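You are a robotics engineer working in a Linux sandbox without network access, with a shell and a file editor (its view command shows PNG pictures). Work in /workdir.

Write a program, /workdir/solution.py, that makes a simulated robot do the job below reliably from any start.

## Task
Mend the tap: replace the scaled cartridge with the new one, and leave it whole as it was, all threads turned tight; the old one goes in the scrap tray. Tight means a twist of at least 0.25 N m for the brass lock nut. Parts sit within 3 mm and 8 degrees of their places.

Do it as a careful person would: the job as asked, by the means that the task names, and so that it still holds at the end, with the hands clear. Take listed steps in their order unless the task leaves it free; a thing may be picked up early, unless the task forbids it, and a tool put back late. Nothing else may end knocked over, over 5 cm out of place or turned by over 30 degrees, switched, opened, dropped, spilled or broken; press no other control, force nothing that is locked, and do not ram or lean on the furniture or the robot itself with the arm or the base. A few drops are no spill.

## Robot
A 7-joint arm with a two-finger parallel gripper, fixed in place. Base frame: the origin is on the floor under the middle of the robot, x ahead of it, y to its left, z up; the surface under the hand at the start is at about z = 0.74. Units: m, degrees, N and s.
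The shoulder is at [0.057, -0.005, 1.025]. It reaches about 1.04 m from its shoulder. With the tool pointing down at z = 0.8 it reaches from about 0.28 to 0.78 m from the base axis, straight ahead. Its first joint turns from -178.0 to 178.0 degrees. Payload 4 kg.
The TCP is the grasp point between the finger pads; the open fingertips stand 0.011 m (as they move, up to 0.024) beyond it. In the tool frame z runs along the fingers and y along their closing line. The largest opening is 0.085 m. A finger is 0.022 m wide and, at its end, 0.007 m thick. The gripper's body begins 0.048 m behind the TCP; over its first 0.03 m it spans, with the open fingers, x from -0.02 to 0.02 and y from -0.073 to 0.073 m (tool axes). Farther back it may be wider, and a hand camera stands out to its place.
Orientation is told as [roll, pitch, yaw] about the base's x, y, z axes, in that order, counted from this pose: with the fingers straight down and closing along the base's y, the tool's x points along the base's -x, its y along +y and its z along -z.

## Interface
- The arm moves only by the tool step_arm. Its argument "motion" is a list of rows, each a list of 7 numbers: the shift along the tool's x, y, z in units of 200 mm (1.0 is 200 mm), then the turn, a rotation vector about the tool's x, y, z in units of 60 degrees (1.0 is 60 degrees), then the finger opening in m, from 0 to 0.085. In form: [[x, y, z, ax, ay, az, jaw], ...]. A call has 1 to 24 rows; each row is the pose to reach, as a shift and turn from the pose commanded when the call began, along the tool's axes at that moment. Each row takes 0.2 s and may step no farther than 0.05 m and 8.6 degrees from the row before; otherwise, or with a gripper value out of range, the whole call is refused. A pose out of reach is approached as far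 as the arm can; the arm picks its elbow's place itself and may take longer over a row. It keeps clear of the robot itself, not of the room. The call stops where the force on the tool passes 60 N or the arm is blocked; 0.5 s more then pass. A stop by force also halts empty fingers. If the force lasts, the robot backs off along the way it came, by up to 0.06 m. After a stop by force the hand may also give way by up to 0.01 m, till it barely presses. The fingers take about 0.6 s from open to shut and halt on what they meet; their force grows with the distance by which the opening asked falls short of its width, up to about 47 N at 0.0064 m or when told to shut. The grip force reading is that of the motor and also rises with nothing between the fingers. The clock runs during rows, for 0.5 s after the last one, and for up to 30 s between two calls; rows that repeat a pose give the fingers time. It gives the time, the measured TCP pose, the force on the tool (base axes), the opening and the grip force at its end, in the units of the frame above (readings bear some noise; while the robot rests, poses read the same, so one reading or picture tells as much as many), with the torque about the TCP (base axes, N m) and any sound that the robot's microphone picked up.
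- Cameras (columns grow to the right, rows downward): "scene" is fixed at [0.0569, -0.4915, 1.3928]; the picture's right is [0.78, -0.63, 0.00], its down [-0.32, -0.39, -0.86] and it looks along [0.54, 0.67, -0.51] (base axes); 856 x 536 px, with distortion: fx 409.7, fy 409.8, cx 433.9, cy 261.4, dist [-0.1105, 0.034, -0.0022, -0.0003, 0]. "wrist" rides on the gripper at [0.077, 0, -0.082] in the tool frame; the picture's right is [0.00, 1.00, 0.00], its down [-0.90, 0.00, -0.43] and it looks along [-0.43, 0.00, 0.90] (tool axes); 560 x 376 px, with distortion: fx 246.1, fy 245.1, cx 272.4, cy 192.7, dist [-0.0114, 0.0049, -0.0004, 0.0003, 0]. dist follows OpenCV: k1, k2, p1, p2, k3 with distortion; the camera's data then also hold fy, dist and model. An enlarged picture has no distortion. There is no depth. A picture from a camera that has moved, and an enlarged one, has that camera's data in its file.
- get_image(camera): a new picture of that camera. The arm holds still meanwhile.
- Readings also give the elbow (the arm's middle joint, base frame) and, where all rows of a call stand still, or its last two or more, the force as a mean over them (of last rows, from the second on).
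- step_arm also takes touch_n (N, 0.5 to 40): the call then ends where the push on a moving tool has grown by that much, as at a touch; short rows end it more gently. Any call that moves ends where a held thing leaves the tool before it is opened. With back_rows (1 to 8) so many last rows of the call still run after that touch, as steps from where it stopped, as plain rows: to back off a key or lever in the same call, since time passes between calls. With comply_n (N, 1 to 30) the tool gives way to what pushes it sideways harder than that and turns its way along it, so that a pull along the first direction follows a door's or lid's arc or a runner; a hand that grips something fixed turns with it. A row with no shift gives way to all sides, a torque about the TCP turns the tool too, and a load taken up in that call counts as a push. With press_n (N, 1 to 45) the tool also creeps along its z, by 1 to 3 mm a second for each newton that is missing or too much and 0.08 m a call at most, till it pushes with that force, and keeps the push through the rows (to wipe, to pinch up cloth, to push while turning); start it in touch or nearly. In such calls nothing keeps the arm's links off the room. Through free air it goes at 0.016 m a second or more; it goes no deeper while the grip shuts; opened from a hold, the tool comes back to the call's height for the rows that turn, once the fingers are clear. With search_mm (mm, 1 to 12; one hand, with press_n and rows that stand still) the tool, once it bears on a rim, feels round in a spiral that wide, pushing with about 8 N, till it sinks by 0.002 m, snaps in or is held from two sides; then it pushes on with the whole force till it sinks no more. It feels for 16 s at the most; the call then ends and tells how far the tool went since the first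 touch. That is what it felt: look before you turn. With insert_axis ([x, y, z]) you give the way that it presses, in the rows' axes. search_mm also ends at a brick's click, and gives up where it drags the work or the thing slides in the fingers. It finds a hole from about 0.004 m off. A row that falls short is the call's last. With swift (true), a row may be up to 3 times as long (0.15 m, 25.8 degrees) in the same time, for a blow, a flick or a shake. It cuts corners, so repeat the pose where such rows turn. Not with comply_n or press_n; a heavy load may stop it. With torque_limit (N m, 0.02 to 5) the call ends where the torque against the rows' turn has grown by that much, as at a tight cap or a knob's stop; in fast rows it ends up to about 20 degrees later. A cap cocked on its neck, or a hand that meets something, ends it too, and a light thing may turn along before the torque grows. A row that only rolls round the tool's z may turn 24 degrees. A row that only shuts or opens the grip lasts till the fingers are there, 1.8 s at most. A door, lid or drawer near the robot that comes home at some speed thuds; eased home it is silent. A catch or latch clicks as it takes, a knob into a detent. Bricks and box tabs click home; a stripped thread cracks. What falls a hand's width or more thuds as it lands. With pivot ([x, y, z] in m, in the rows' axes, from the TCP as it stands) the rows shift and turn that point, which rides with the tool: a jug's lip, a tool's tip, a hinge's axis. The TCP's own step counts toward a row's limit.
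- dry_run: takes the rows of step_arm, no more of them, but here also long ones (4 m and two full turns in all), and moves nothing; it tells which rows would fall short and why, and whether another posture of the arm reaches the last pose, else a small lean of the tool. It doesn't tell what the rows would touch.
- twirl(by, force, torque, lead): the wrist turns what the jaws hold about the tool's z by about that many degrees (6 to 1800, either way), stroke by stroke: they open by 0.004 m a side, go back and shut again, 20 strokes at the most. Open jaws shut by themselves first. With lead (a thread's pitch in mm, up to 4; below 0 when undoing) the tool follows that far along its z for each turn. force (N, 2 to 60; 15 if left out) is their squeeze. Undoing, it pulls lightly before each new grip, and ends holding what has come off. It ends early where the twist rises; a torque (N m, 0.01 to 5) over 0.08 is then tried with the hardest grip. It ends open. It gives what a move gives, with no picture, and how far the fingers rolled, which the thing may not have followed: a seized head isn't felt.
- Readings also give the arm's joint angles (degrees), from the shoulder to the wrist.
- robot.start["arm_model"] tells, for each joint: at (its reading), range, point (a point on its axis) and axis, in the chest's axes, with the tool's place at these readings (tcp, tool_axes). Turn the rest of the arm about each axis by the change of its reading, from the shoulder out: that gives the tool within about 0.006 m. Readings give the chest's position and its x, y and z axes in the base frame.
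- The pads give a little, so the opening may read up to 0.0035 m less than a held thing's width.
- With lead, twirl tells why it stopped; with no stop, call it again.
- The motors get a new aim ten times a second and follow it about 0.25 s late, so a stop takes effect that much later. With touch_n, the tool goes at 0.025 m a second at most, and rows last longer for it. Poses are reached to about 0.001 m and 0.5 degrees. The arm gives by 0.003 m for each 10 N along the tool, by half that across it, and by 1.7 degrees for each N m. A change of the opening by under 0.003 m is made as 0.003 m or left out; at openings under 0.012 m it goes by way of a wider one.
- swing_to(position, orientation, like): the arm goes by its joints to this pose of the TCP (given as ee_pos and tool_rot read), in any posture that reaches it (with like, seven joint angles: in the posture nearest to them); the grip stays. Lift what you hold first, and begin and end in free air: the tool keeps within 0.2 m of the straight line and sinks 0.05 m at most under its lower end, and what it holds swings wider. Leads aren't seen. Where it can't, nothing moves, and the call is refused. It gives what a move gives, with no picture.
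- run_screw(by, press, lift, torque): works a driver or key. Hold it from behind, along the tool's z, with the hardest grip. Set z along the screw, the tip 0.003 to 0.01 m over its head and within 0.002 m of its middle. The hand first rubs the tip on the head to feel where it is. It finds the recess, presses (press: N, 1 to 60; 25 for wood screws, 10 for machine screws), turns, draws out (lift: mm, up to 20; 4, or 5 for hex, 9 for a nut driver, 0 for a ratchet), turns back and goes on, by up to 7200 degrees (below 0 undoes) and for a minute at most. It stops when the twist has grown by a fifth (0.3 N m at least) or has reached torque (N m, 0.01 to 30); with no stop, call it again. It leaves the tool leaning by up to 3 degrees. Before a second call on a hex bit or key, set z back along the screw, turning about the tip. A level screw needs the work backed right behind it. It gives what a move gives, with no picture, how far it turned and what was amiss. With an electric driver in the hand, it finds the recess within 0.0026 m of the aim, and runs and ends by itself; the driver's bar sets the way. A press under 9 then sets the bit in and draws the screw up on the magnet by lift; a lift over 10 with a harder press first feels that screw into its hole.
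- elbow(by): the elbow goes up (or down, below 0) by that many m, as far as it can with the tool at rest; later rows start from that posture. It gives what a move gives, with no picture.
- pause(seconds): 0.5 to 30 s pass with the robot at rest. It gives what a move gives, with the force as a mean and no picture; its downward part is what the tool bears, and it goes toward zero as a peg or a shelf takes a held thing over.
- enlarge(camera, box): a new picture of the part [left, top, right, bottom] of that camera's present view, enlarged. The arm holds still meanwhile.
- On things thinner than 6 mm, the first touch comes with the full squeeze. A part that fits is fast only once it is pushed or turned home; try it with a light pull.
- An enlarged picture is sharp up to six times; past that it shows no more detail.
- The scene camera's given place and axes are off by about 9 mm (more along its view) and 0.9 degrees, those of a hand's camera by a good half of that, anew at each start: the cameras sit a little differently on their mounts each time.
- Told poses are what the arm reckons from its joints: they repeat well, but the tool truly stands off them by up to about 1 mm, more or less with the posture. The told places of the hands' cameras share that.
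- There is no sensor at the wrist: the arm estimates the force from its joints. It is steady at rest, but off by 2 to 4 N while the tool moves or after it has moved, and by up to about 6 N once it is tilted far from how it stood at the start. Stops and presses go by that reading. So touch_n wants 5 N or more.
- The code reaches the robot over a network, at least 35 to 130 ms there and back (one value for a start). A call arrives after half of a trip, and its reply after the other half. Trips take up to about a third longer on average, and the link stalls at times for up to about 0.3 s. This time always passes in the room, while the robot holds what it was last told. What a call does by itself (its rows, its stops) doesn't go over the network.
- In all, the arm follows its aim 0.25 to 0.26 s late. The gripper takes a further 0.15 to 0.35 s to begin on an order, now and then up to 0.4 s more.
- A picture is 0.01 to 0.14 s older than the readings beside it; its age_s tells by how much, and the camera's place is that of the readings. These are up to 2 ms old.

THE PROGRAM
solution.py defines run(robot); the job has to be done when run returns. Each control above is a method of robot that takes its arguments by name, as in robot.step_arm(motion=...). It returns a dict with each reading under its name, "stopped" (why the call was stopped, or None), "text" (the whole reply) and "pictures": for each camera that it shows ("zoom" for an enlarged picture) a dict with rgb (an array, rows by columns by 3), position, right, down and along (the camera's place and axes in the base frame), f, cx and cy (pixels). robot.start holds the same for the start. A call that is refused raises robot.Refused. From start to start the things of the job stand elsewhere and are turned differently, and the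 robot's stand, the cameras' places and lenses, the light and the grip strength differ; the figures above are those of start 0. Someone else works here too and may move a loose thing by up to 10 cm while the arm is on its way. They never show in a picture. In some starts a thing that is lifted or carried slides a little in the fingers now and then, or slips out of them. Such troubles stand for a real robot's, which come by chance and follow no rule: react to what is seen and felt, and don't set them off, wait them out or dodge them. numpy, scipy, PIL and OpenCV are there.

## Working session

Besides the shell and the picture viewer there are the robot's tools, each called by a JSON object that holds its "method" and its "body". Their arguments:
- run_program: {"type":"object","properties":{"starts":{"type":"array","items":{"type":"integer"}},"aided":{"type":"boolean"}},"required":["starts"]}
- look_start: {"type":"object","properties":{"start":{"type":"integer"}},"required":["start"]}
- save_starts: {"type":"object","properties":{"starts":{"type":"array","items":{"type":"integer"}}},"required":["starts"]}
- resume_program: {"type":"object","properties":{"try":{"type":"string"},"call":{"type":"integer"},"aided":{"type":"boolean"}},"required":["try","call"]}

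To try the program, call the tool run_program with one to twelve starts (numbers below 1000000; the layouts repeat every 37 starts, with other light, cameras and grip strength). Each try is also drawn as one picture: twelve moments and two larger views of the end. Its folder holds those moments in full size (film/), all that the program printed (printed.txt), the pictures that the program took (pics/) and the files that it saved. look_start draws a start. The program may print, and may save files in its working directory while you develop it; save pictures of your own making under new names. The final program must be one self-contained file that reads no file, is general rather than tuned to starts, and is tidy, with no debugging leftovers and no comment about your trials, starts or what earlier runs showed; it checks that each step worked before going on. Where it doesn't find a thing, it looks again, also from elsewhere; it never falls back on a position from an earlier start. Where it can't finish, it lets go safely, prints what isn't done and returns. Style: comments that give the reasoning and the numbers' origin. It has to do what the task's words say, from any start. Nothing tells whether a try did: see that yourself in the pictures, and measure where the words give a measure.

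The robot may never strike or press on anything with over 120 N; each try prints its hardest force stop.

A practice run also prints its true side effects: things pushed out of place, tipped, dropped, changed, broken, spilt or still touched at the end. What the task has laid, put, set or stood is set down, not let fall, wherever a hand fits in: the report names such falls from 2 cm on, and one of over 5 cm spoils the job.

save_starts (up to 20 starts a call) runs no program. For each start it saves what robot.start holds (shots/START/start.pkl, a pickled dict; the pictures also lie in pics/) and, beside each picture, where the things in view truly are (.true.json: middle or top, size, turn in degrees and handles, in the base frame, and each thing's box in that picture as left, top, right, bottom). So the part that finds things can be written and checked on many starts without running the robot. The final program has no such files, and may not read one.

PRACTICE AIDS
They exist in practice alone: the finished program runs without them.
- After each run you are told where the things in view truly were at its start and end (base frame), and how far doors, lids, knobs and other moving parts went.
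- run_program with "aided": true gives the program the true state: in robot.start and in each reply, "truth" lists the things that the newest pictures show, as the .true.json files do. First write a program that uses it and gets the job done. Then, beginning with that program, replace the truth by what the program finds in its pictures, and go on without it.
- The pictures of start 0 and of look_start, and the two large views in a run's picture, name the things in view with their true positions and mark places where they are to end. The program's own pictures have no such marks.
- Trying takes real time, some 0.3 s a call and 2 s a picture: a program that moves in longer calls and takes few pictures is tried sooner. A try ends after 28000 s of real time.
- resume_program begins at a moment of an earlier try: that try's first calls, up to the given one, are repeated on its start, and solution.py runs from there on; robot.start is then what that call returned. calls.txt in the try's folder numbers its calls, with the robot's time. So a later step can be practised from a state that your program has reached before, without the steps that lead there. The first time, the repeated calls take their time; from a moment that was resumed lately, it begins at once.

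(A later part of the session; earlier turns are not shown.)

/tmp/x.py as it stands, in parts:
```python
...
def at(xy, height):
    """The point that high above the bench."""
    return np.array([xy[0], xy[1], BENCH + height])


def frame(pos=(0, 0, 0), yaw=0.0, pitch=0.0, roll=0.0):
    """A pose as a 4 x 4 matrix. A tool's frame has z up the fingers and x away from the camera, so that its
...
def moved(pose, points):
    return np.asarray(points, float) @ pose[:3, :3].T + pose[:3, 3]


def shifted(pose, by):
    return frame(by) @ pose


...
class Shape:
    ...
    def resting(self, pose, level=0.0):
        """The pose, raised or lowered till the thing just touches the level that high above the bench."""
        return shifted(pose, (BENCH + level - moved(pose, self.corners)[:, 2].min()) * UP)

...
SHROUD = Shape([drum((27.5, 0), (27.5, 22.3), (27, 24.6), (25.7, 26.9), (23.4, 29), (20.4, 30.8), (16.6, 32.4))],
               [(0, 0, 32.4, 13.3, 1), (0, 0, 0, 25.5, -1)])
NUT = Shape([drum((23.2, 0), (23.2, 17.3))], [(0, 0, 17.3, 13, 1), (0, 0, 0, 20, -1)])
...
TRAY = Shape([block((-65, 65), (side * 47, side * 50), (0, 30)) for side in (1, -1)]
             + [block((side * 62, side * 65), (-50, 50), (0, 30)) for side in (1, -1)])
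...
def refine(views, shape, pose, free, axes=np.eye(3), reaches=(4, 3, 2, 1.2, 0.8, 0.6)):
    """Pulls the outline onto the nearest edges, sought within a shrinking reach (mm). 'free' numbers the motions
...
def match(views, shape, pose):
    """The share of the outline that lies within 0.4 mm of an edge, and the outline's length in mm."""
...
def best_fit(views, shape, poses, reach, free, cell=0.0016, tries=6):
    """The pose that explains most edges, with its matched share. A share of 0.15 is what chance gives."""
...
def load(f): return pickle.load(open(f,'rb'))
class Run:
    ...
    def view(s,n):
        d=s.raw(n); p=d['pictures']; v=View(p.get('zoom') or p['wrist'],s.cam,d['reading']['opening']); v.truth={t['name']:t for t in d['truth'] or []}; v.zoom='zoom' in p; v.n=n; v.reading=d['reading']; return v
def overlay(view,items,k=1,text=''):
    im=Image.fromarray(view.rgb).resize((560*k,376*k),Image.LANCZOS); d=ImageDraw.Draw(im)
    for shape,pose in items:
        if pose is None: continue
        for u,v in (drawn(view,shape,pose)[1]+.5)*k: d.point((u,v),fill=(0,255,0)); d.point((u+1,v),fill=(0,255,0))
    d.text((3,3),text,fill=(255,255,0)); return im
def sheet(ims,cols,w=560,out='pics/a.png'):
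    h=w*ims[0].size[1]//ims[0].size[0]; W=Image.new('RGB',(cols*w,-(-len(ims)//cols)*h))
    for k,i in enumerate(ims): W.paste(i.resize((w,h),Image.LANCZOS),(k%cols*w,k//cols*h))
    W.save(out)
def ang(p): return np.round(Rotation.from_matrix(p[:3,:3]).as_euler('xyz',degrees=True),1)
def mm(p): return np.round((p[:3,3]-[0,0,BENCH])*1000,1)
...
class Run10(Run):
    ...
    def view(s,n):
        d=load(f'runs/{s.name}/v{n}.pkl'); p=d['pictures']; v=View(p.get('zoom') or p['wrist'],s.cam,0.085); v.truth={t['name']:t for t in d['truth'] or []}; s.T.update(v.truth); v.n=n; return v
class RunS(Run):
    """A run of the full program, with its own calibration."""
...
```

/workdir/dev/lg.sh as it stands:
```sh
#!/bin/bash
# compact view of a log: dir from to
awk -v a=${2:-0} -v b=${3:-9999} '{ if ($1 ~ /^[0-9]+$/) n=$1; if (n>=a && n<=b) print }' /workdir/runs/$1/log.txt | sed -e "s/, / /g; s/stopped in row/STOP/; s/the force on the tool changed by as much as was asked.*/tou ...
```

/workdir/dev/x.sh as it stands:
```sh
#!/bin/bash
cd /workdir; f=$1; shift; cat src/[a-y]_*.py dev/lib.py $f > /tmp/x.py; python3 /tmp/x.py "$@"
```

```bash
cd /workdir && dev/lg.sh 019_start0 204 256 230
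```

```text
204 regrip_nut t343.4 n3 [649.2 49.7 134.3] [0 -0.2 -29.9] F [-1.59 1.68 0] Tz -0.03 op 66.0 0 q7 118  
205 regrip_nut t348.5 n15 [649.6 50.1 132.9] [-0.2 0 39.6] F [-0.2 2.6 -1.0] Tz 0.02 op 66.0 0 q7 -117  
206 regrip_nut t350.4 n2 [649.7 50.2 134.4] [-0.1 0 39.7] F [-1.32 1.94 0.92] Tz 0.12 op 48.4 46 q7 -117  
207 unscrew t355.7 n16 [649.7 49.7 138.3] [0 -0.3 -29.9] F [-1.3 5.1 -2.1] Tz 0.08 op 48.4 46 q7 116  
208 unscrew t356.9 n3 [649.5 49.7 143.1] [0 -0.3 -30.1] F [-0.8 2.6 -2.0] Tz -0.03 op 48.4 47 q7 117  
209 lift_clear t358.6 n6 [650.2 49.1 187.8] [0.1 -0.3 -30.0] F [-2.0 3.9 -1.1] Tz -0.06 op 14.4 2 q7 119  ['STOP 6: the held thing left the tool; the commanded pose is now the measured one']
210 lift_clear t359.6 n2 [650.1 49.2 187.5] [0 -0.3 -30.0] F [-1.26 4.27 -1.93] Tz -0.07 op 0 37 q7 119  
>>> Setback: the nut slipped out of the fingers.
211 rise t360.8 n3 [650.4 49.2 237.5] [0.1 -0.3 -30.1] F [-0.1 2.2 -0.7] Tz 0.01 op 0 38 q7 122  
212 find t364.2 n13 [529.9 -138.1 400.7] [0 15.0 163.4] F [-2.13 2.39 -0.45] Tz -0.06 op 84.8 0 q7 1  
214 find t366.0 n5 [547.6 47.9 399.8] [0 28.0 -174.3] F [-1.85 3.21 -0.39] Tz -0.22 op 84.8 0 q7 0  
216 find t367.7 n5 [494.4 226.6 399.8] [0 15.1 -152.7] F [-2.89 2.67 -0.79] Tz -0.17 op 84.8 0 q7 -4  
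218 find t369.7 n6 [578.7 58.4 268.5] [-0.1 -0.1 179.2] F [-1.4 2.27 -1.12] Tz 0.04 op 84.8 0 q7 -9  
   fit TRAY 0.39 [653.6 224.8 0] [0 0 76.4] 1928
   fit TRAY 0.4 [653.7 228.0 0] [0 0 76.5] 1531
   fit TRAY 0.37 [653.6 228.0 0] [0 0 76.0] 1587
   fit TRAY 0.42 [654.3 228.2 0] [0 0 76.7] 1958
220 hover t374.7 n7 [489.0 -212.9 138.6] [0.2 0.1 153.6] F [-0.69 0.93 0.27] Tz -0.09 op 84.8 0 q7 2  
   fit NUT 0.26 [578.2 -248.2 23.2] [-179.6 90.0 0] 262
222 grip_on_tap t378.4 n9 [649.2 50.6 160.8] [-0.1 0 39.8] F [-1.72 3.02 -0.98] Tz 0.12 op 66.0 0 q7 -114  
223 reach_down t380.4 n5 [649.3 49.9 130.4] [-0.2 0 39.8] F [-0.6 1.8 0.5] Tz -0.01 op 66.0 0 q7 -113 {'touch_n': 7} 
224 grip_on_tap t382.5 n2 [649.3 49.8 130.6] [-0.2 0 39.8] F [-0.62 1.88 0.58] Tz 0.02 op 48.8 47 q7 -113  
225 unscrew t387.7 n16 [649.0 50.1 135.1] [0.1 -0.1 -30.0] F [-2.1 3.3 0] Tz -0.12 op 48.8 46 q7 112  
226 unscrew t388.9 n3 [648.9 49.9 139.8] [0.1 -0.1 -30.2] F [0.3 2.1 -1.7] Tz -0.06 op 48.8 46 q7 112  
227 lift_clear t390.6 n6 [649.2 50.1 186.6] [0.1 -0.1 -30.2] F [-1.1 1.5 0.2] Tz -0.12 op 48.8 46 q7 115  
   note regard [0.3574] [-0.5 -3.9 24.5] [-132.1 42.1 -81.2]
  T brass lock nut [0.651 0.049 0.917] -89.0 tilt 1 [0.908 0.927]
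229 dry every row is in reach
230 touch_down t397.8 n24 [569.2 -207.4 88.2] [-0.3 29.9 158.0] F [-2.8 2.4 -2.2] Tz -0.17 op 48.8 46 q7 -28  
231 touch_down t398.9 n3 [568.6 -207.2 57.8] [-0.2 29.8 158.0] F [-0.7 1.68 -0.83] Tz -0.09 op 48.8 46 q7 -28  
232 touch_down t400.2 n8 [588.9 -221.3 125.2] [-0.7 40.5 154.8] F [-0.6 -0.5 -5.0] Tz -0.09 op 50.0 0 q7 -26 {'touch_n': 6} ['stops so far: 1 the hardest at 157 N' 'STOP 2: the force on the tool passed its limit at 157 N (the read
>>> Setback: STOP 2: the force on the tool passed its limit at 157 N (the readings are from after the stop); the commanded pose is now the measured one.
233 rise t401.7 n2 [586.6 -220.0 139.4] [-1.5 40.5 154.3] F [-1.5 2.8 -2.7] Tz -0.25 op 0 34 q7 -27  ['stops so far: 1 the hardest at 157 N']
>>> Setback: the nut slipped out of the fingers.
234 rise t402.9 n3 [586.7 -220.3 190.1] [-1.4 40.5 154.2] F [-1.9 0.8 -1.0] Tz -0.15 op 0 34 q7 -28  ['stops so far: 1 the hardest at 157 N']
235 find t405.4 n6 [531.0 -138.9 400.7] [0.1 14.7 163.7] F [-2.22 3.63 0.13] Tz -0.17 op 84.8 0 q7 -4  ['stops so far: 1 the hardest at 157 N']
237 find t407.1 n5 [547.8 47.4 400.8] [0.1 27.9 -174.2] F [-0.74 3.33 -0.16] Tz -0.25 op 84.8 0 q7 -3  ['stops so far: 1 the hardest at 157 N']
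239 find t408.9 n5 [494.7 226.6 400.9] [-0.1 14.9 -152.4] F [-1.59 3.19 -0.4] Tz 0.05 op 84.8 0 q7 -9  ['stops so far: 1 the hardest at 157 N']
241 find t410.8 n6 [578.2 58.5 268.9] [0.2 -0.3 179.3] F [0.26 2.03 0.71] Tz 0.05 op 84.8 0 q7 -17  ['stops so far: 1 the hardest at 157 N']
   fit TRAY 0.4 [654.1 225.7 0] [0 0 75.8] 1939
   fit TRAY 0.4 [653.9 228.3 0] [0 0 76.6] 1531
   fit TRAY 0.37 [652.9 228.4 0] [0 0 76.3] 1588
   fit TRAY 0.41 [654.3 228.2 0] [0 0 76.1] 1974
243 hover t415.6 n5 [492.6 -23.7 139.6] [-0.1 -0.1 177.1] F [-1.33 1.02 -1.04] Tz 0.05 op 84.8 0 q7 -13  ['stops so far: 1 the hardest at 157 N']
   fit NUT 0.4 [573.9 -26.3 17.3] [-180.0 0 177.3] 325
=== done take_off nut True tap [649.3 49.9 0]
##### tumble nut
245 hover t417.1 n3 [497.3 -22.9 139.4] [0 -0.1 177.1] F [-0.51 2.53 -0.8] Tz -0.11 op 84.8 0 q7 -13  ['stops so far: 1 the hardest at 157 N']
   fit NUT 0.37 [573.6 -27.1 17.3] [-180.0 0 -178.6] 319
247 dry every row is in reach
248 pick t421.2 n10 [568.1 -31.4 49.8] [0 54.8 -138.0] F [-1.55 2.38 -1.72] Tz -0.17 op 66.0 0 q7 31  ['stops so far: 1 the hardest at 157 N']
   note pick [0.2313 303.8409] [0.1 -0.1 0] [0 0 0.3]
250 reach_down t423.2 n4 [567.5 -32.1 23.6] [-0.1 54.8 -138.0] F [-2.0 1.7 -0.5] Tz -0.17 op 66.0 0 q7 33 {'touch_n': 7} ['stops so far: 1 the hardest at 157 N']
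251 pick t425.0 n2 [567.5 -32.2 23.8] [0 54.8 -138.0] F [-1.73 1.78 -0.71] Tz -0.12 op 0 34 q7 33  ['stops so far: 1 the hardest at 157 N']
252 pick t426.8 n2 [567.5 -32.1 23.7] [0 54.8 -138.0] F [-1.52 1.75 -0.74] Tz -0.13 op 66.4 0 q7 33  ['stops so far: 1 the hardest at 157 N']
>>> monkey the fingers didn't find the nut
253 rise t428.2 n3 [567.9 -31.9 73.4] [-0.1 54.7 -138.0] F [-2.4 2.6 -0.7] Tz -0.24 op 66.4 0 q7 30  ['stops so far: 1 the hardest at 157 N']
254 hover t431.2 n10 [497.5 -23.0 138.7] [-0.2 0.2 177.3] F [-0.95 2.68 0.38] Tz 0.11 op 85.2 0 q7 -5  ['stops so far: 1 the hardest at 157 N']
   fit NUT 0.29 [604.4 -8.6 23.2] [89.8 90.0 0] 112
256 find t433.6 n7 [530.7 -139.6 400.0] [-0.2 15.0 163.7] F [-0.89 1.35 0.79] Tz -0.14 op 85.2 0 q7 0  ['stops so far: 1 the hardest at 157 N']
```

```bash
cd /workdir && cat > dev/sk.sh <<'EOF'
#!/bin/bash
# skeleton of a log: only fits, notes, truth, setbacks and chosen steps
dev/lg.sh $1 $2 $3 ${4:-150} | grep -v -e 'fit TRAY' -e '^[0-9]* \(find\|hover\|dry every\|survey\|rise\|regrip_nut\|unscrew\|strain\|grip_on_tap\)' | sed -e "s/ Tz [-0-9.]* / /; s/ q7 [-0-9]* / /; s/{'touch_n': [0-9]*}//; s/ n[0-9]* / /; s/ t[0-9.]* / /"
EOF
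chmod +x dev/sk.sh; dev/sk.sh 019_start0 34 75; echo; dev/sk.sh 019_start58 31 69
```

```text
36 unwind [530.2 -138.7 399.8] [0.2 15.0 163.4] F [-1.8 1.2 -1.7] op 85.2 0 {'position': [0.5300378467415245 -0.13877471023186
   fit LEVER 0.64 [473.9 42.3 6.6] [0 17.0 -80.3] 544
  T mixer lever [0.481 0.003 0.75] 9.0 tilt 17 [0.718 0.782]
46 pick [480.9 -0.4 71.4] [0.2 17.2 -80.3] F [0.59 2.24 0.53] op 38.4 0  
   note pick [0.514 421.258] [0.1 0.1 0] [0 0 0.2]
48 reach_down [480.9 -0.5 26.0] [0.2 17.2 -79.9] F [-0.9 2.7 -1.1] op 38.4 0  
49 pick [481.0 -0.7 26.2] [0.2 17.2 -79.9] F [-0.22 2.64 -1.33] op 22.0 46  
   note regard [0.5686] [0.8 0 -2.2] [0 0.6 0]
  T mixer lever [0.481 0.002 0.78] 10.0 tilt 17 [0.749 0.812]
   square? False lean 0 0.0195
52 touch_down [484.8 -62.3 66.4] [-0.3 2.2 -177.6] F [-0.8 3.2 0.7] op 0 38  ['STOP 10: the held thing left the tool; the co
53 touch_down [485.0 -62.3 66.5] [-0.3 2.3 -177.5] F [-0.56 2.89 0.08] op 0 38  
>>> Setback the lever slipped out of the fingers
58 unwind [547.4 47.3 399.7] [0 27.6 -174.4] F [-0.1 2.2 -0.9] op 84.8 0 {'position': [0.5478047056008639 0.04737214513587736 
   fit LEVER 0.64 [500.0 -37.5 0] [0 0 -149.2] 536
  T mixer lever [0.469 -0.057 0.756] -58.0 tilt 0 [0.74 0.771]
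66 pick [502.4 -37.1 61.3] [0.3 0.5 -149.1] F [-0.01 1.94 -0.81] op 60.0 0  
   note pick [0.5172 392.2714] [-0.2 0.2 0] [0 0 0.2]
68 reach_down [503.0 -37.4 23.8] [0.2 0.5 -149.2] F [-0.2 1.5 -0.2] op 60.0 0  
69 pick [503.2 -37.4 24.0] [0.3 0.5 -149.2] F [-0.27 1.73 0.23] op 42.0 47  
   note regard [0.6137] [1.0 0.5 -2.2] [0 0.2 0]
  T mixer lever [0.469 -0.058 0.786] -59.0 tilt 0 [0.77 0.802]
   square? True lean -1 0.042
72 touch_down [526.0 -78.3 58.9] [0 0.8 169.9] F [-0.79 2.39 -1.1] op 42.0 47  
73 touch_down [526.3 -78.0 23.8] [0 0.8 169.9] F [-3.1 4.2 0] op 42.0 47  ['STOP 6: touch
74 park [526.2 -78.1 23.7] [0 0.8 169.9] F [-3.02 4.07 -0.29] op 60.0 0  
>>> RESULT lever True 41 calls
##### tumble new cartridge

   fit LEVER 0.56 [24.6 -425.2 6.6] [0 17.0 162.0] 561
  T mixer lever [-0.014 -0.412 0.75] -109.0 tilt 17 [0.718 0.782]
42 pick [17.4 -422.7 70.2] [0 17.2 162.1] F [-0.74 1.64 0.07] op 60.3 0  
   note pick [0.4186 392.9998] [-0.1 0.1 0] [0 0 0]
44 reach_down [17.6 -422.6 30.1] [0 17.1 162.0] F [-1.9 1.4 0.3] op 60.3 0  
45 pick [17.5 -422.9 30.1] [0 17.1 162.1] F [-2.44 1.1 0.17] op 42.0 39  
   note regard [0.469] [2.0 -0.4 -2.3] [0 0.1 0]
  T mixer lever [-0.014 -0.412 0.78] -108.0 tilt 17 [0.748 0.812]
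   square? True lean 0 0.042
48 touch_down [-160.2 -549.6 58.8] [-0.1 0.1 67.8] F [-1.74 0.75 -0.89] op 41.1 37  
49 touch_down [-160.3 -550.2 43.7] [-0.1 0.1 67.9] F [-1.7 1.1 0.9] op 41.1 37  ['STOP 3: touch
>>> Setback the lever didn't come to rest where it should
   note regard [0.3713] [20.9 -0.2 -0.6] [0.3 -66.6 -0.1]
  T mixer lever [-0.147 -0.534 0.849] 153.0 tilt 66 [0.787 0.911]
54 touch_down [-154.6 -536.6 63.1] [-0.6 66.7 67.4] F [-0.12 0.1 0.15] op 41.1 37  
55 touch_down [-155.2 -537.0 27.7] [-0.7 66.7 67.2] F [0 -0.3 1.0] op 41.1 38  ['STOP 7: touch
56 park [-155.2 -537.0 27.7] [-0.7 66.7 67.3] F [-0.2 -0.48 1.1] op 60.9 0  
   fit LEVER 0.59 [-160.2 -551.2 0] [0 0 56.0] 438
  T mixer lever [-0.14 -0.52 0.756] 147.0 tilt 0 [0.74 0.771]
60 pick [-159.7 -550.3 61.4] [0.1 0 56.1] F [-1.9 0.48 -0.2] op 60.3 0  
   note pick [0.6145 391.2039] [0.1 -0.2 0] [0 0 0.2]
62 reach_down [-159.4 -550.7 23.8] [0.2 0 56.1] F [-2.5 2.0 -1.2] op 60.3 0  
63 pick [-159.5 -550.8 23.9] [0.2 0 56.1] F [-2.16 1.91 -1.24] op 42.0 38  
   note regard [0.664] [0.8 -0.1 -1.6] [0 0.4 0]
  T mixer lever [-0.139 -0.519 0.786] 148.0 tilt 0 [0.77 0.801]
   square? True lean 0 0.042
66 touch_down [-159.4 -549.9 58.9] [0.3 0.1 68.0] F [-2.01 0.03 -1.05] op 42.0 39  
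67 touch_down [-159.5 -549.5 23.8] [0.4 0.1 68.0] F [-1.1 2.7 -0.1] op 42.0 38  ['STOP 7: touch
68 park [-159.5 -549.5 23.8] [0.4 0.1 68.0] F [-1.74 2.22 -0.53] op 60.0 0  
>>> RESULT lever True 38 calls
##### tumble new cartridge
```

```bash
cd /workdir && dev/sk.sh 019_start57 58 99; grep -h "out of reach" runs/019_*/log.txt | grep -v '>>>' | sed -e 's/, / /g' | cut -c1-70,110-260
```

```text
58 tumble [774.0 18.4 61.9] [-0.1 -0.1 -178.3] F [-0.7 -0.37 2.72] op 24.1 52  
60 tumble [510.0 -65.8 55.3] [11.3 74.9 -145.3] F [0.83 1.63 1.57] op 24.1 52  
61 tumble [510.1 -65.9 54.2] [11.2 74.9 -145.4] F [0.72 1.47 2.41] op 84.8 0  
>>> Setback out of reach
68 unwind [543.6 81.9 400.1] [0 27.8 -170.6] F [-0.1 2.1 1.6] op 84.8 0 {'position': [0.5432668684537223 0.08164616624111411 1
   fit CARTRIDGE 0.51 [566.8 -143.3 17.3] [11.7 -90.0 0] 338
  T new cartridge [0.532 -0.152 0.756] -78.0 tilt 90 [0.731 0.782]
77 pick [505.4 -156.8 70.4] [0.2 55.1 -167.7] F [2.76 0.33 1.84] op 54.1 0  
   note pick [0.3846 353.9768] [0 -0.3 0.3] [-0.6 0 0]
79 reach_down [505.8 -156.2 24.0] [0.2 55.1 -167.7] F [2.5 1.0 2.5] op 54.1 0  
80 pick [505.7 -156.2 24.1] [0.2 55.1 -167.7] F [2.51 1.06 2.54] op 24.1 52  
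   note regard [0.4961] [-0.8 0.3 0.5] [0 1.7 0]
  T new cartridge [0.532 -0.152 0.786] -78.0 tilt 90 [0.76 0.812]
   square? False lean 35 0.024
84 touch_down [495.8 -17.0 97.3] [0.1 -34.4 177.8] F [-0.09 1.14 2.11] op 24.1 52  
85 touch_down [496.3 -17.3 62.9] [-0.1 -34.8 177.9] F [0.2 -0.2 3.2] op 24.1 52  ['STOP 7: touch
86 park [496.3 -17.3 62.9] [-0.1 -34.8 177.9] F [0.43 -0.11 3.04] op 54.5 0  
   fit CARTRIDGE 0.73 [489.7 -17.1 0] [0 0 -139.0] 275
  T new cartridge [0.489 -0.018 0.775] -49.0 tilt 0 [0.74 0.811]
90 pick [489.8 -17.4 101.8] [0 0 177.8] F [0.21 1.23 2.68] op 54.5 0  
   note pick [0.5195 353.0603] [0.1 -0.1 0] [0 0 0]
92 reach_down [489.6 -16.7 61.9] [0 0 177.8] F [-1.1 0.3 2.7] op 54.5 0  
93 pick [489.5 -16.8 61.9] [0 0 177.8] F [-1.16 0.39 2.7] op 24.1 52  
   note regard [0.5827] [0.4 0 -0.7] [0.3 0.3 0]
  T new cartridge [0.488 -0.018 0.806] -49.0 tilt 0 [0.77 0.841]
   square? True lean 0 0.024
96 touch_down [490.3 -17.5 96.7] [0 0 177.8] F [-2.32 0.68 -0.61] op 24.1 52  
97 touch_down [490.5 -17.4 61.9] [0 0 177.8] F [-0.7 0.8 1.2] op 24.1 52  ['STOP 7: touch
98 park [490.6 -17.5 61.9] [0 0 177.8] F [-0.53 0.82 0.98] op 54.5 0  
>>> RESULT new cartridge True 37 calls
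63 find t107.0 n9 [507.1 -33.3 162.2] [10.3 68.9 -145.3] F [2.0 0.6 2.each approached as far as the arm can: row 1 (row 1: joint 4 at its end (1 is at the shoulder); short']
83 tumble t131.8 n13 [158.4 -349.2 78.4] [6.2 28.6 96.1] F [-1.6 1.3 0of reach approached as far as the arm can: row 7 (row 7: joint 4 at its end (1 is at the shoulder); short']
125 tumble t193.9 n20 [186.7 -356.8 130.9] [2.5 36.7 93.5] F [-1.6 0.9t of reach approached as far as the arm can: row 12 (row 12: joint 4 at its end (1 is at the shoulder); sho']
181 tumble t301.2 n13 [288.4 -326.2 50.6] [-1.4 38.1 146.5] F [-2.3 0. of reach approached as far as the arm can: row 8 (row 8: joint 4 at its end (1 is at the shoulder); short']
32 tumble t53.5 n10 [478.2 -5.6 79.7] [3.1 35.9 -169.7] F [0.1 2.4 -1.reach approached as far as the arm can: row 4 (row 4: joint 4 at its end (1 is at the shoulder); short']
128 tumble t188.1 n23 [450.0 144.7 54.7] [-5.4 39.8 173.6] F [-0.6 1.6t of reach approached as far as the arm can: row 15 (row 15: joint 4 at its end (1 is at the shoulder); sho']
184 tumble t302.2 n19 [467.5 -159.3 56.4] [5.9 41.5 156.0] F [2.5 2.7 of reach approached as far as the arm can: row 13 (row 13: joint 4 at its end (1 is at the shoulder); sho']
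```

```bash
cd /workdir && cat dev/pm.py; dev/sk.sh 019_start57 120 153 | head -30;  dev/sk.sh 019_start48 105 141 | head -30; dev/sk.sh 019_start0 140 175 | head -30
```

```text
import sys,pickle,glob,numpy as np
from PIL import Image,ImageDraw
# pm.py cols width run:n,n,n ...
cols,w=int(sys.argv[1]),int(sys.argv[2]); h=w*376//560; fs=[]
for a in sys.argv[3:]:
    r,ns=a.split(':')
    fs+=[glob.glob(f'runs/{r}/p{int(n):03d}_*.pkl')[0] for n in ns.split(',')]
W=Image.new('RGB',(cols*w,-(-len(fs)//cols)*h))
for k,f in enumerate(fs):
    c=list(pickle.load(open(f,'rb'))['pictures'].values())[0]
    i=Image.fromarray(c['rgb']).resize((w,h),Image.LANCZOS); ImageDraw.Draw(i).text((3,3),f[5:-4],fill=(255,255,0)); W.paste(i,(k%cols*w,k//cols*h))
W.save('pics/a.png')
121 tumble [608.3 -107.2 66.1] [0 -35.2 -161.5] F [-0.89 0.83 3.49] op 73.3 0  
122 reach_down [608.4 -107.9 24.1] [0 -35.2 -161.5] F [-1.1 0.9 2.9] op 73.3 0  
123 tumble [608.9 -107.9 25.4] [0 -35.2 -161.5] F [-0.99 0.86 2.94] op 55.1 52  
125 tumble [622.2 -142.8 66.7] [-4.9 75.9 152.6] F [-1.18 0.56 3.87] op 54.8 51  
126 tumble [622.2 -142.9 66.7] [-4.9 75.9 152.6] F [-1.26 0.7 3.82] op 85.1 0  
   fit SHROUD 0.14 [755.5 59.9 27.5] [102.8 90.0 0] 224
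   fit SHROUD 0.29 [502.7 -130.2 32.4] [-180.0 0 -177.4] 414
  T dome shroud [0.501 -0.129 0.741] -72.0 tilt 137 [0.706 0.775]
>>> Setback not found
   fit SHROUD 0.13 [756.5 59.6 27.5] [103.2 90.0 0] 229
   fit SHROUD 0.16 [641.1 -139.2 27.5] [-178.6 90.0 0] 366
  T dome shroud [0.743 -0.133 0.741] -78.0 tilt 137 [0.706 0.775]
>>> Setback not found
105 reach_down [636.0 -74.8 25.1] [-0.1 -34.9 -127.7] F [0.3 2.5 2.4] op 72.8 0  
106 tumble [636.1 -74.8 25.5] [0 -34.9 -127.7] F [0.34 2.53 2.06] op 55.2 36  
108 tumble [550.2 -121.1 64.0] [7.8 70.4 -169.7] F [-1.07 1.71 2.21] op 55.2 36  
109 tumble [550.2 -121.1 63.9] [7.8 70.4 -169.8] F [-0.99 1.91 2.55] op 85.1 0  
112 unwind [544.0 -77.6 399.1] [0.1 14.9 170.8] F [-1.2 0.2 1.6] op 85.1 0 {'position': [0.5438072748976941 -0.0776564276545548
   fit SHROUD 0.37 [763.7 31.6 27.5] [179.4 90.0 0] 352
   fit SHROUD 0.22 [722.9 80.1 27.5] [89.1 90.0 0] 244
   fit SHROUD 0.28 [518.4 -136.8 32.4] [-180.0 0 -175.9] 402
  T dome shroud [0.516 -0.135 0.741] -9.0 tilt 137 [0.703 0.779]
>>> Setback not found
   fit SHROUD 0.25 [751.6 59.7 27.5] [179.2 90.0 0] 359
   fit SHROUD 0.24 [731.0 0.3 27.5] [0 90.0 0] 237
   fit SHROUD 0.28 [526.4 -149.0 32.4] [180.0 0 178.1] 402
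  T dome shroud [0.524 -0.147 0.741] -9.0 tilt 137 [0.703 0.779]
>>> Setback not found
140 reach_down [611.2 -187.5 24.1] [-0.1 -35.4 -139.3] F [-0.1 3.0 -0.8] op 72.8 0  
141 tumble [611.3 -187.4 24.5] [-0.1 -35.3 -139.3] F [0.04 2.56 -0.85] op 55.2 47  
143 tumble [494.6 -203.6 57.7] [-6.8 72.7 -148.2] F [-3.06 0.58 0.12] op 55.2 46  
144 tumble [494.6 -203.6 57.6] [-7.4 73.1 -148.7] F [-1.52 1.89 0.73] op 85.2 0  
   fit SHROUD 0.33 [710.9 -96.4 27.5] [179.9 90.0 0] 360
  T dome shroud [0.472 -0.23 0.741] 41.0 tilt 137 [0.703 0.779]
157 pick [686.3 -97.3 86.7] [0.2 55.0 -179.6] F [-2.44 2.79 -0.61] op 73.2 0  
   note pick [0.0702 241.9147] [0 0.7 0] [0 0 0]
>>> Setback the shroud is no longer where it was
   fit SHROUD 0.25 [710.1 -69.1 27.5] [0.6 90.0 0] 387
   fit SHROUD 0.35 [711.1 -96.1 27.5] [179.8 90.0 0] 361
  T dome shroud [0.487 -0.233 0.741] 41.0 tilt 137 [0.703 0.779]
173 pick [686.0 -96.1 87.7] [0 54.6 179.9] F [-2.12 2.17 -0.62] op 73.2 0  
   note pick [0.0671 241.2076] [0 0.3 0] [0.1 0 0]
>>> Setback the shroud is no longer where it was
```

```bash
cd /workdir && dev/sk.sh 019_start6 186 242 130 | grep -v -e reach_down -e unwind; ls runs/019_start6/p{19,20,21,22}*examine* runs/019_start57/p1[34]*examine* runs/019_start48/p1[123]*examine* | sed 's/runs.019_//' | tr '\n' ' '; python3 -c "
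import pickle
d=pickle.load(open('runs/019_start6/state_survey.pkl','rb'))['start']['arm_model']; print(d['range'],d['point'])"
```

```text
186 tumble [582.7 -198.5 25.6] [-0.3 -34.9 -170.9] F [2.16 1.48 0.5] op 48.2 47  
188 tumble [566.1 -226.1 71.4] [-5.1 74.8 -139.2] F [-4.71 -1.96 -0.77] op 48.2 48  
189 tumble [566.1 -226.0 71.2] [-5.2 74.7 -139.3] F [-4.65 -1.83 -0.56] op 85.3 0  
   fit NUT 0.18 [741.2 -123.9 23.2] [176.0 90.0 0] 279
   fit NUT 0.53 [554.9 -238.1 17.3] [180.0 0 176.0] 316
  T brass lock nut [0.555 -0.238 0.748] -67.0 tilt 180 [0.74 0.757]
204 pick [547.4 -234.5 49.5] [-0.7 54.8 153.8] F [-2.36 -0.77 1.61] op 66.2 0  
   note pick [0.2943 324.1312] [0.2 0 0] [0 0 2.9]
207 pick [547.7 -234.8 22.9] [-0.7 54.8 153.8] F [-2.35 -0.5 1.2] op 49.0 47  
   note regard [0.5732] [2.6 0.5 3.9] [8.1 -22.8 -1.5]
  T brass lock nut [0.555 -0.238 0.779] -67.0 tilt 180 [0.77 0.787]
   square? False lean 149 0.048
211 touch_down [577.3 -199.1 64.1] [-0.3 30.4 158.6] F [-1.56 -0.09 -0.01] op 49.0 48  
212 touch_down [577.5 -198.8 33.1] [-0.3 30.4 158.6] F [-0.4 1.6 0.1] op 49.0 47  ['STOP 6:
213 park [577.4 -198.7 33.2] [-0.3 30.4 158.6] F [-0.48 1.47 0.37] op 67.0 0  
   fit NUT 0.5 [578.4 -193.6 17.3] [180.0 0 176.9] 315
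  T brass lock nut [0.579 -0.193 0.748] -74.0 tilt 180 [0.74 0.757]
218 pick [571.0 -192.4 50.2] [-0.3 55.0 174.3] F [-2.74 -2.0 1.09] op 66.2 0  
   note pick [0.3514 325.3021] [0.2 0.2 0] [0 0 -0.9]
221 pick [570.3 -192.5 23.0] [-0.4 54.9 174.3] F [-3.21 -0.93 1.6] op 47.9 47  
   note regard [0.4945] [2.0 -0.5 5.1] [0.9 -16.9 -0.1]
  T brass lock nut [0.579 -0.193 0.779] -74.0 tilt 180 [0.771 0.788]
   square? False lean 142 0.048
225 touch_down [575.3 -197.6 65.6] [-0.1 38.2 159.0] F [-1.4 -0.49 1.01] op 47.9 48  
226 touch_down [575.7 -197.7 31.0] [-0.1 38.2 158.9] F [-2.9 -0.1 1.5] op 47.9 48  ['STOP 7:
227 park [575.7 -197.6 31.0] [-0.1 38.2 159.0] F [-2.55 0.06 0.5] op 66.2 0  
   fit NUT 0.54 [576.8 -199.0 17.3] [180.0 0 178.4] 314
  T brass lock nut [0.577 -0.199 0.748] -89.0 tilt 180 [0.74 0.757]
232 pick [569.4 -198.4 49.6] [-0.4 54.9 173.8] F [-3.84 -1.15 1.36] op 66.2 0  
   note pick [0.3431 319.6038] [0.2 0 0] [0 0 0.8]
235 pick [569.4 -198.5 23.0] [-0.4 54.8 173.9] F [-3.64 -1.64 2.2] op 49.0 48  
   note regard [0.5606] [2.6 -0.7 4.0] [1.4 -22.2 -0.2]
  T brass lock nut [0.577 -0.2 0.778] -89.0 tilt 180 [0.77 0.787]
   square? False lean 147 0.048
239 touch_down [577.2 -198.7 62.7] [-0.1 32.5 159.3] F [-1.47 -0.18 0.46] op 48.2 47  
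240 touch_down [577.8 -198.9 32.2] [0 32.8 159.4] F [-1.7 0.5 1.3] op 48.2 47  ['STOP 6: tou
241 park [577.3 -198.8 32.4] [0.2 32.3 159.5] F [-1.43 0.24 1.49] op 66.2 0  
start48/p121_find_examine.pkl start48/p123_find_examine.pkl start48/p125_find_examine.pkl start48/p128_find_examine.pkl start48/p138_find_examine.pkl start57/p137_find_examine.pkl start57/p139_find_examine.pkl start6/p200_find_examine.pkl start6/p202_find_examine.pkl start6/p216_find_examine.pkl [[-175.0, 175.0], [-126.0, 126.0], [-175.0, 175.0], [2.0, 145.0], [-175.0, 175.0], [-117.0, 117.0], [-175.0, 175.0]] [[0.06, 0.0, -0.1284], [0.0568, -0.0043, 0.0], [0.1202, -0.0594, 0.193], [0.1846, -0.1043, 0.3883], [0.3641, 0.0015, 0.3956], [0.4568, 0.0528, 0.3981], [0.4566, 0.0529, 0.2306]]ls: cannot access 'runs/019_start6/p19*examine*': No such file or directory
ls: cannot access 'runs/019_start6/p22*examine*': No such file or directory
```

```bash
cd /workdir && ls runs/019_start6/p20* runs/019_start6/p21* | sed 's/runs.019_//' | tr '\n' ' '; python3 dev/pm.py 3 520 019_start6:202,205,209 019_start57:139 019_start48:121,125
```

```text
start6/p200_find_examine.pkl start6/p202_find_examine.pkl start6/p205_square_pick.pkl start6/p209_square_regard.pkl start6/p216_find_examine.pkl start6/p219_square_pick.pkl 
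```

View /workdir/pics/a.png

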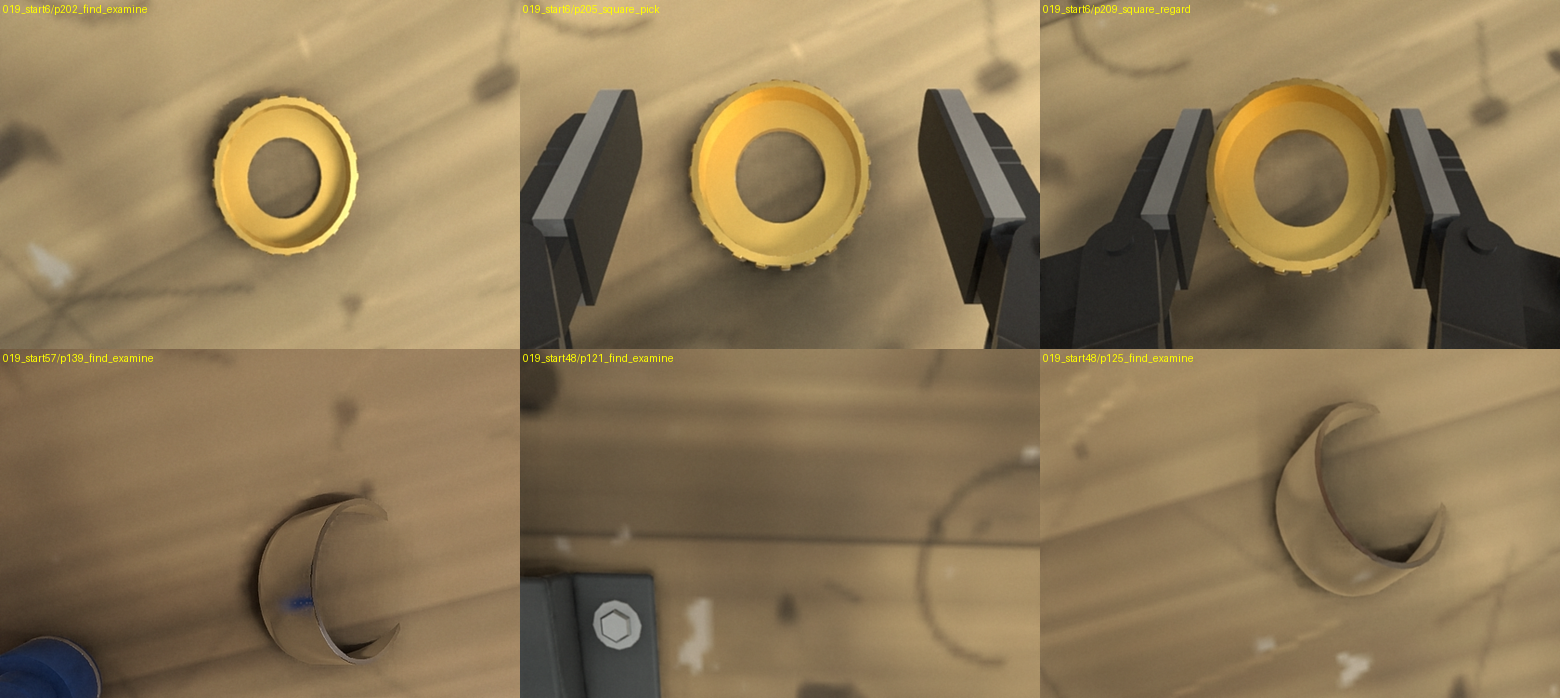

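```bash
cd /workdir && grep -n '"brass"\|ROUND' src/*.py | cut -c1-170; cat > /tmp/t.py <<'EOF'
ims=[]
for run,n,xy in (('019_start57',139,(.501,-.129)),('019_start48',125,(.516,-.135)),('019_start48',121,(.7637,.0316))):
    R=RunS(run); v=R.view(n)
    poses=[]
    for yaw in range(0,360,10):
        p=frame((0,0,0),yaw,137); c=moved(p,SHROUD.corners); m=(c.min(0)+c.max(0))[:2]/2
        poses.append(SHROUD.resting(shifted(p,at(np.array(xy)-m,0))))
    p,s=best_fit([v],SHROUD,poses,0.032,[0,1,5],tries=10); print(run,n,round(s,2),mm(p),ang(p),match([v],SHROUD,p))
    ims.append(overlay(v,[(SHROUD,p)]))
R=RunS('019_start6')
for n in (202,205):
    v=R.view(n); p=frame(at((.555,-.238),0.0173),0,180); p=refine([v],NUT,p,[0,1]); print(match([v],NUT,p),mm(p)); ims.append(overlay(v,[(NUT,p)]))
sheet(ims,3,520)
EOF
dev/x.sh /tmp/t.py 2>&1 | grep -v -i gimbal
```

```text
src/b_things.py:42:ROUND = [(0, 0), (180, 0), (90, 0)]
src/b_things.py:45:    "shroud": Part(SHROUD, 0.105, 0.156, [Handle(0.055, 0.055, 0, 0.0034, 0.026)], ROUND),
src/b_things.py:46:    "nut": Part(NUT, 0.108, 0.156, [Handle(0.048, 0.048, 0, 0.0026, 0.0147)], ROUND),
src/f_colour.py:24:        found = {"wood": wood, "red": red > 0.55, "blue": (red < -0.27) & (blue - red > 0.85), "brass": blue < -0.35,
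src/h_bench.py:248:            for yaw in [0] if part.rests is ROUND and pitch % 180 == 0 else range(0, 360, 6 if name == "lever" else 10):
src/i_job.py:146:        if PARTS[name].rests is ROUND and abs(tilt_of(pose) - 90) < 10:
src/i_job.py:189:        if PARTS[name].rests is ROUND:
src/i_job.py:467:        arm.to(shifted(tool, (0.034 if part.rests is ROUND else part.entry - part.seat + 0.004) * UP), step=0.01).wait(2)
019_start57 139 0.28 [ 500.5 -138.6   37.2] [180.   43.  -84.2] (np.float64(0.27528364310497866), np.float64(421.43359598623204))
019_start48 125 0.27 [ 523.8 -143.6   37.2] [180.   43.  -70.6] (np.float64(0.26700287900832353), np.float64(462.5529432282927))
019_start48 121 0.17 [735.6  71.1  37.2] [180.   43.   90.3] (np.float64(0.1745151616004566), np.float64(340.08701891176906))
(np.float64(0.5793134611077252), np.float64(316.69128346445274)) [ 554.8 -238.1   17.3]
(np.float64(0.3819543836289723), np.float64(320.3838009403128)) [ 553.6 -236.6   17.3]
```

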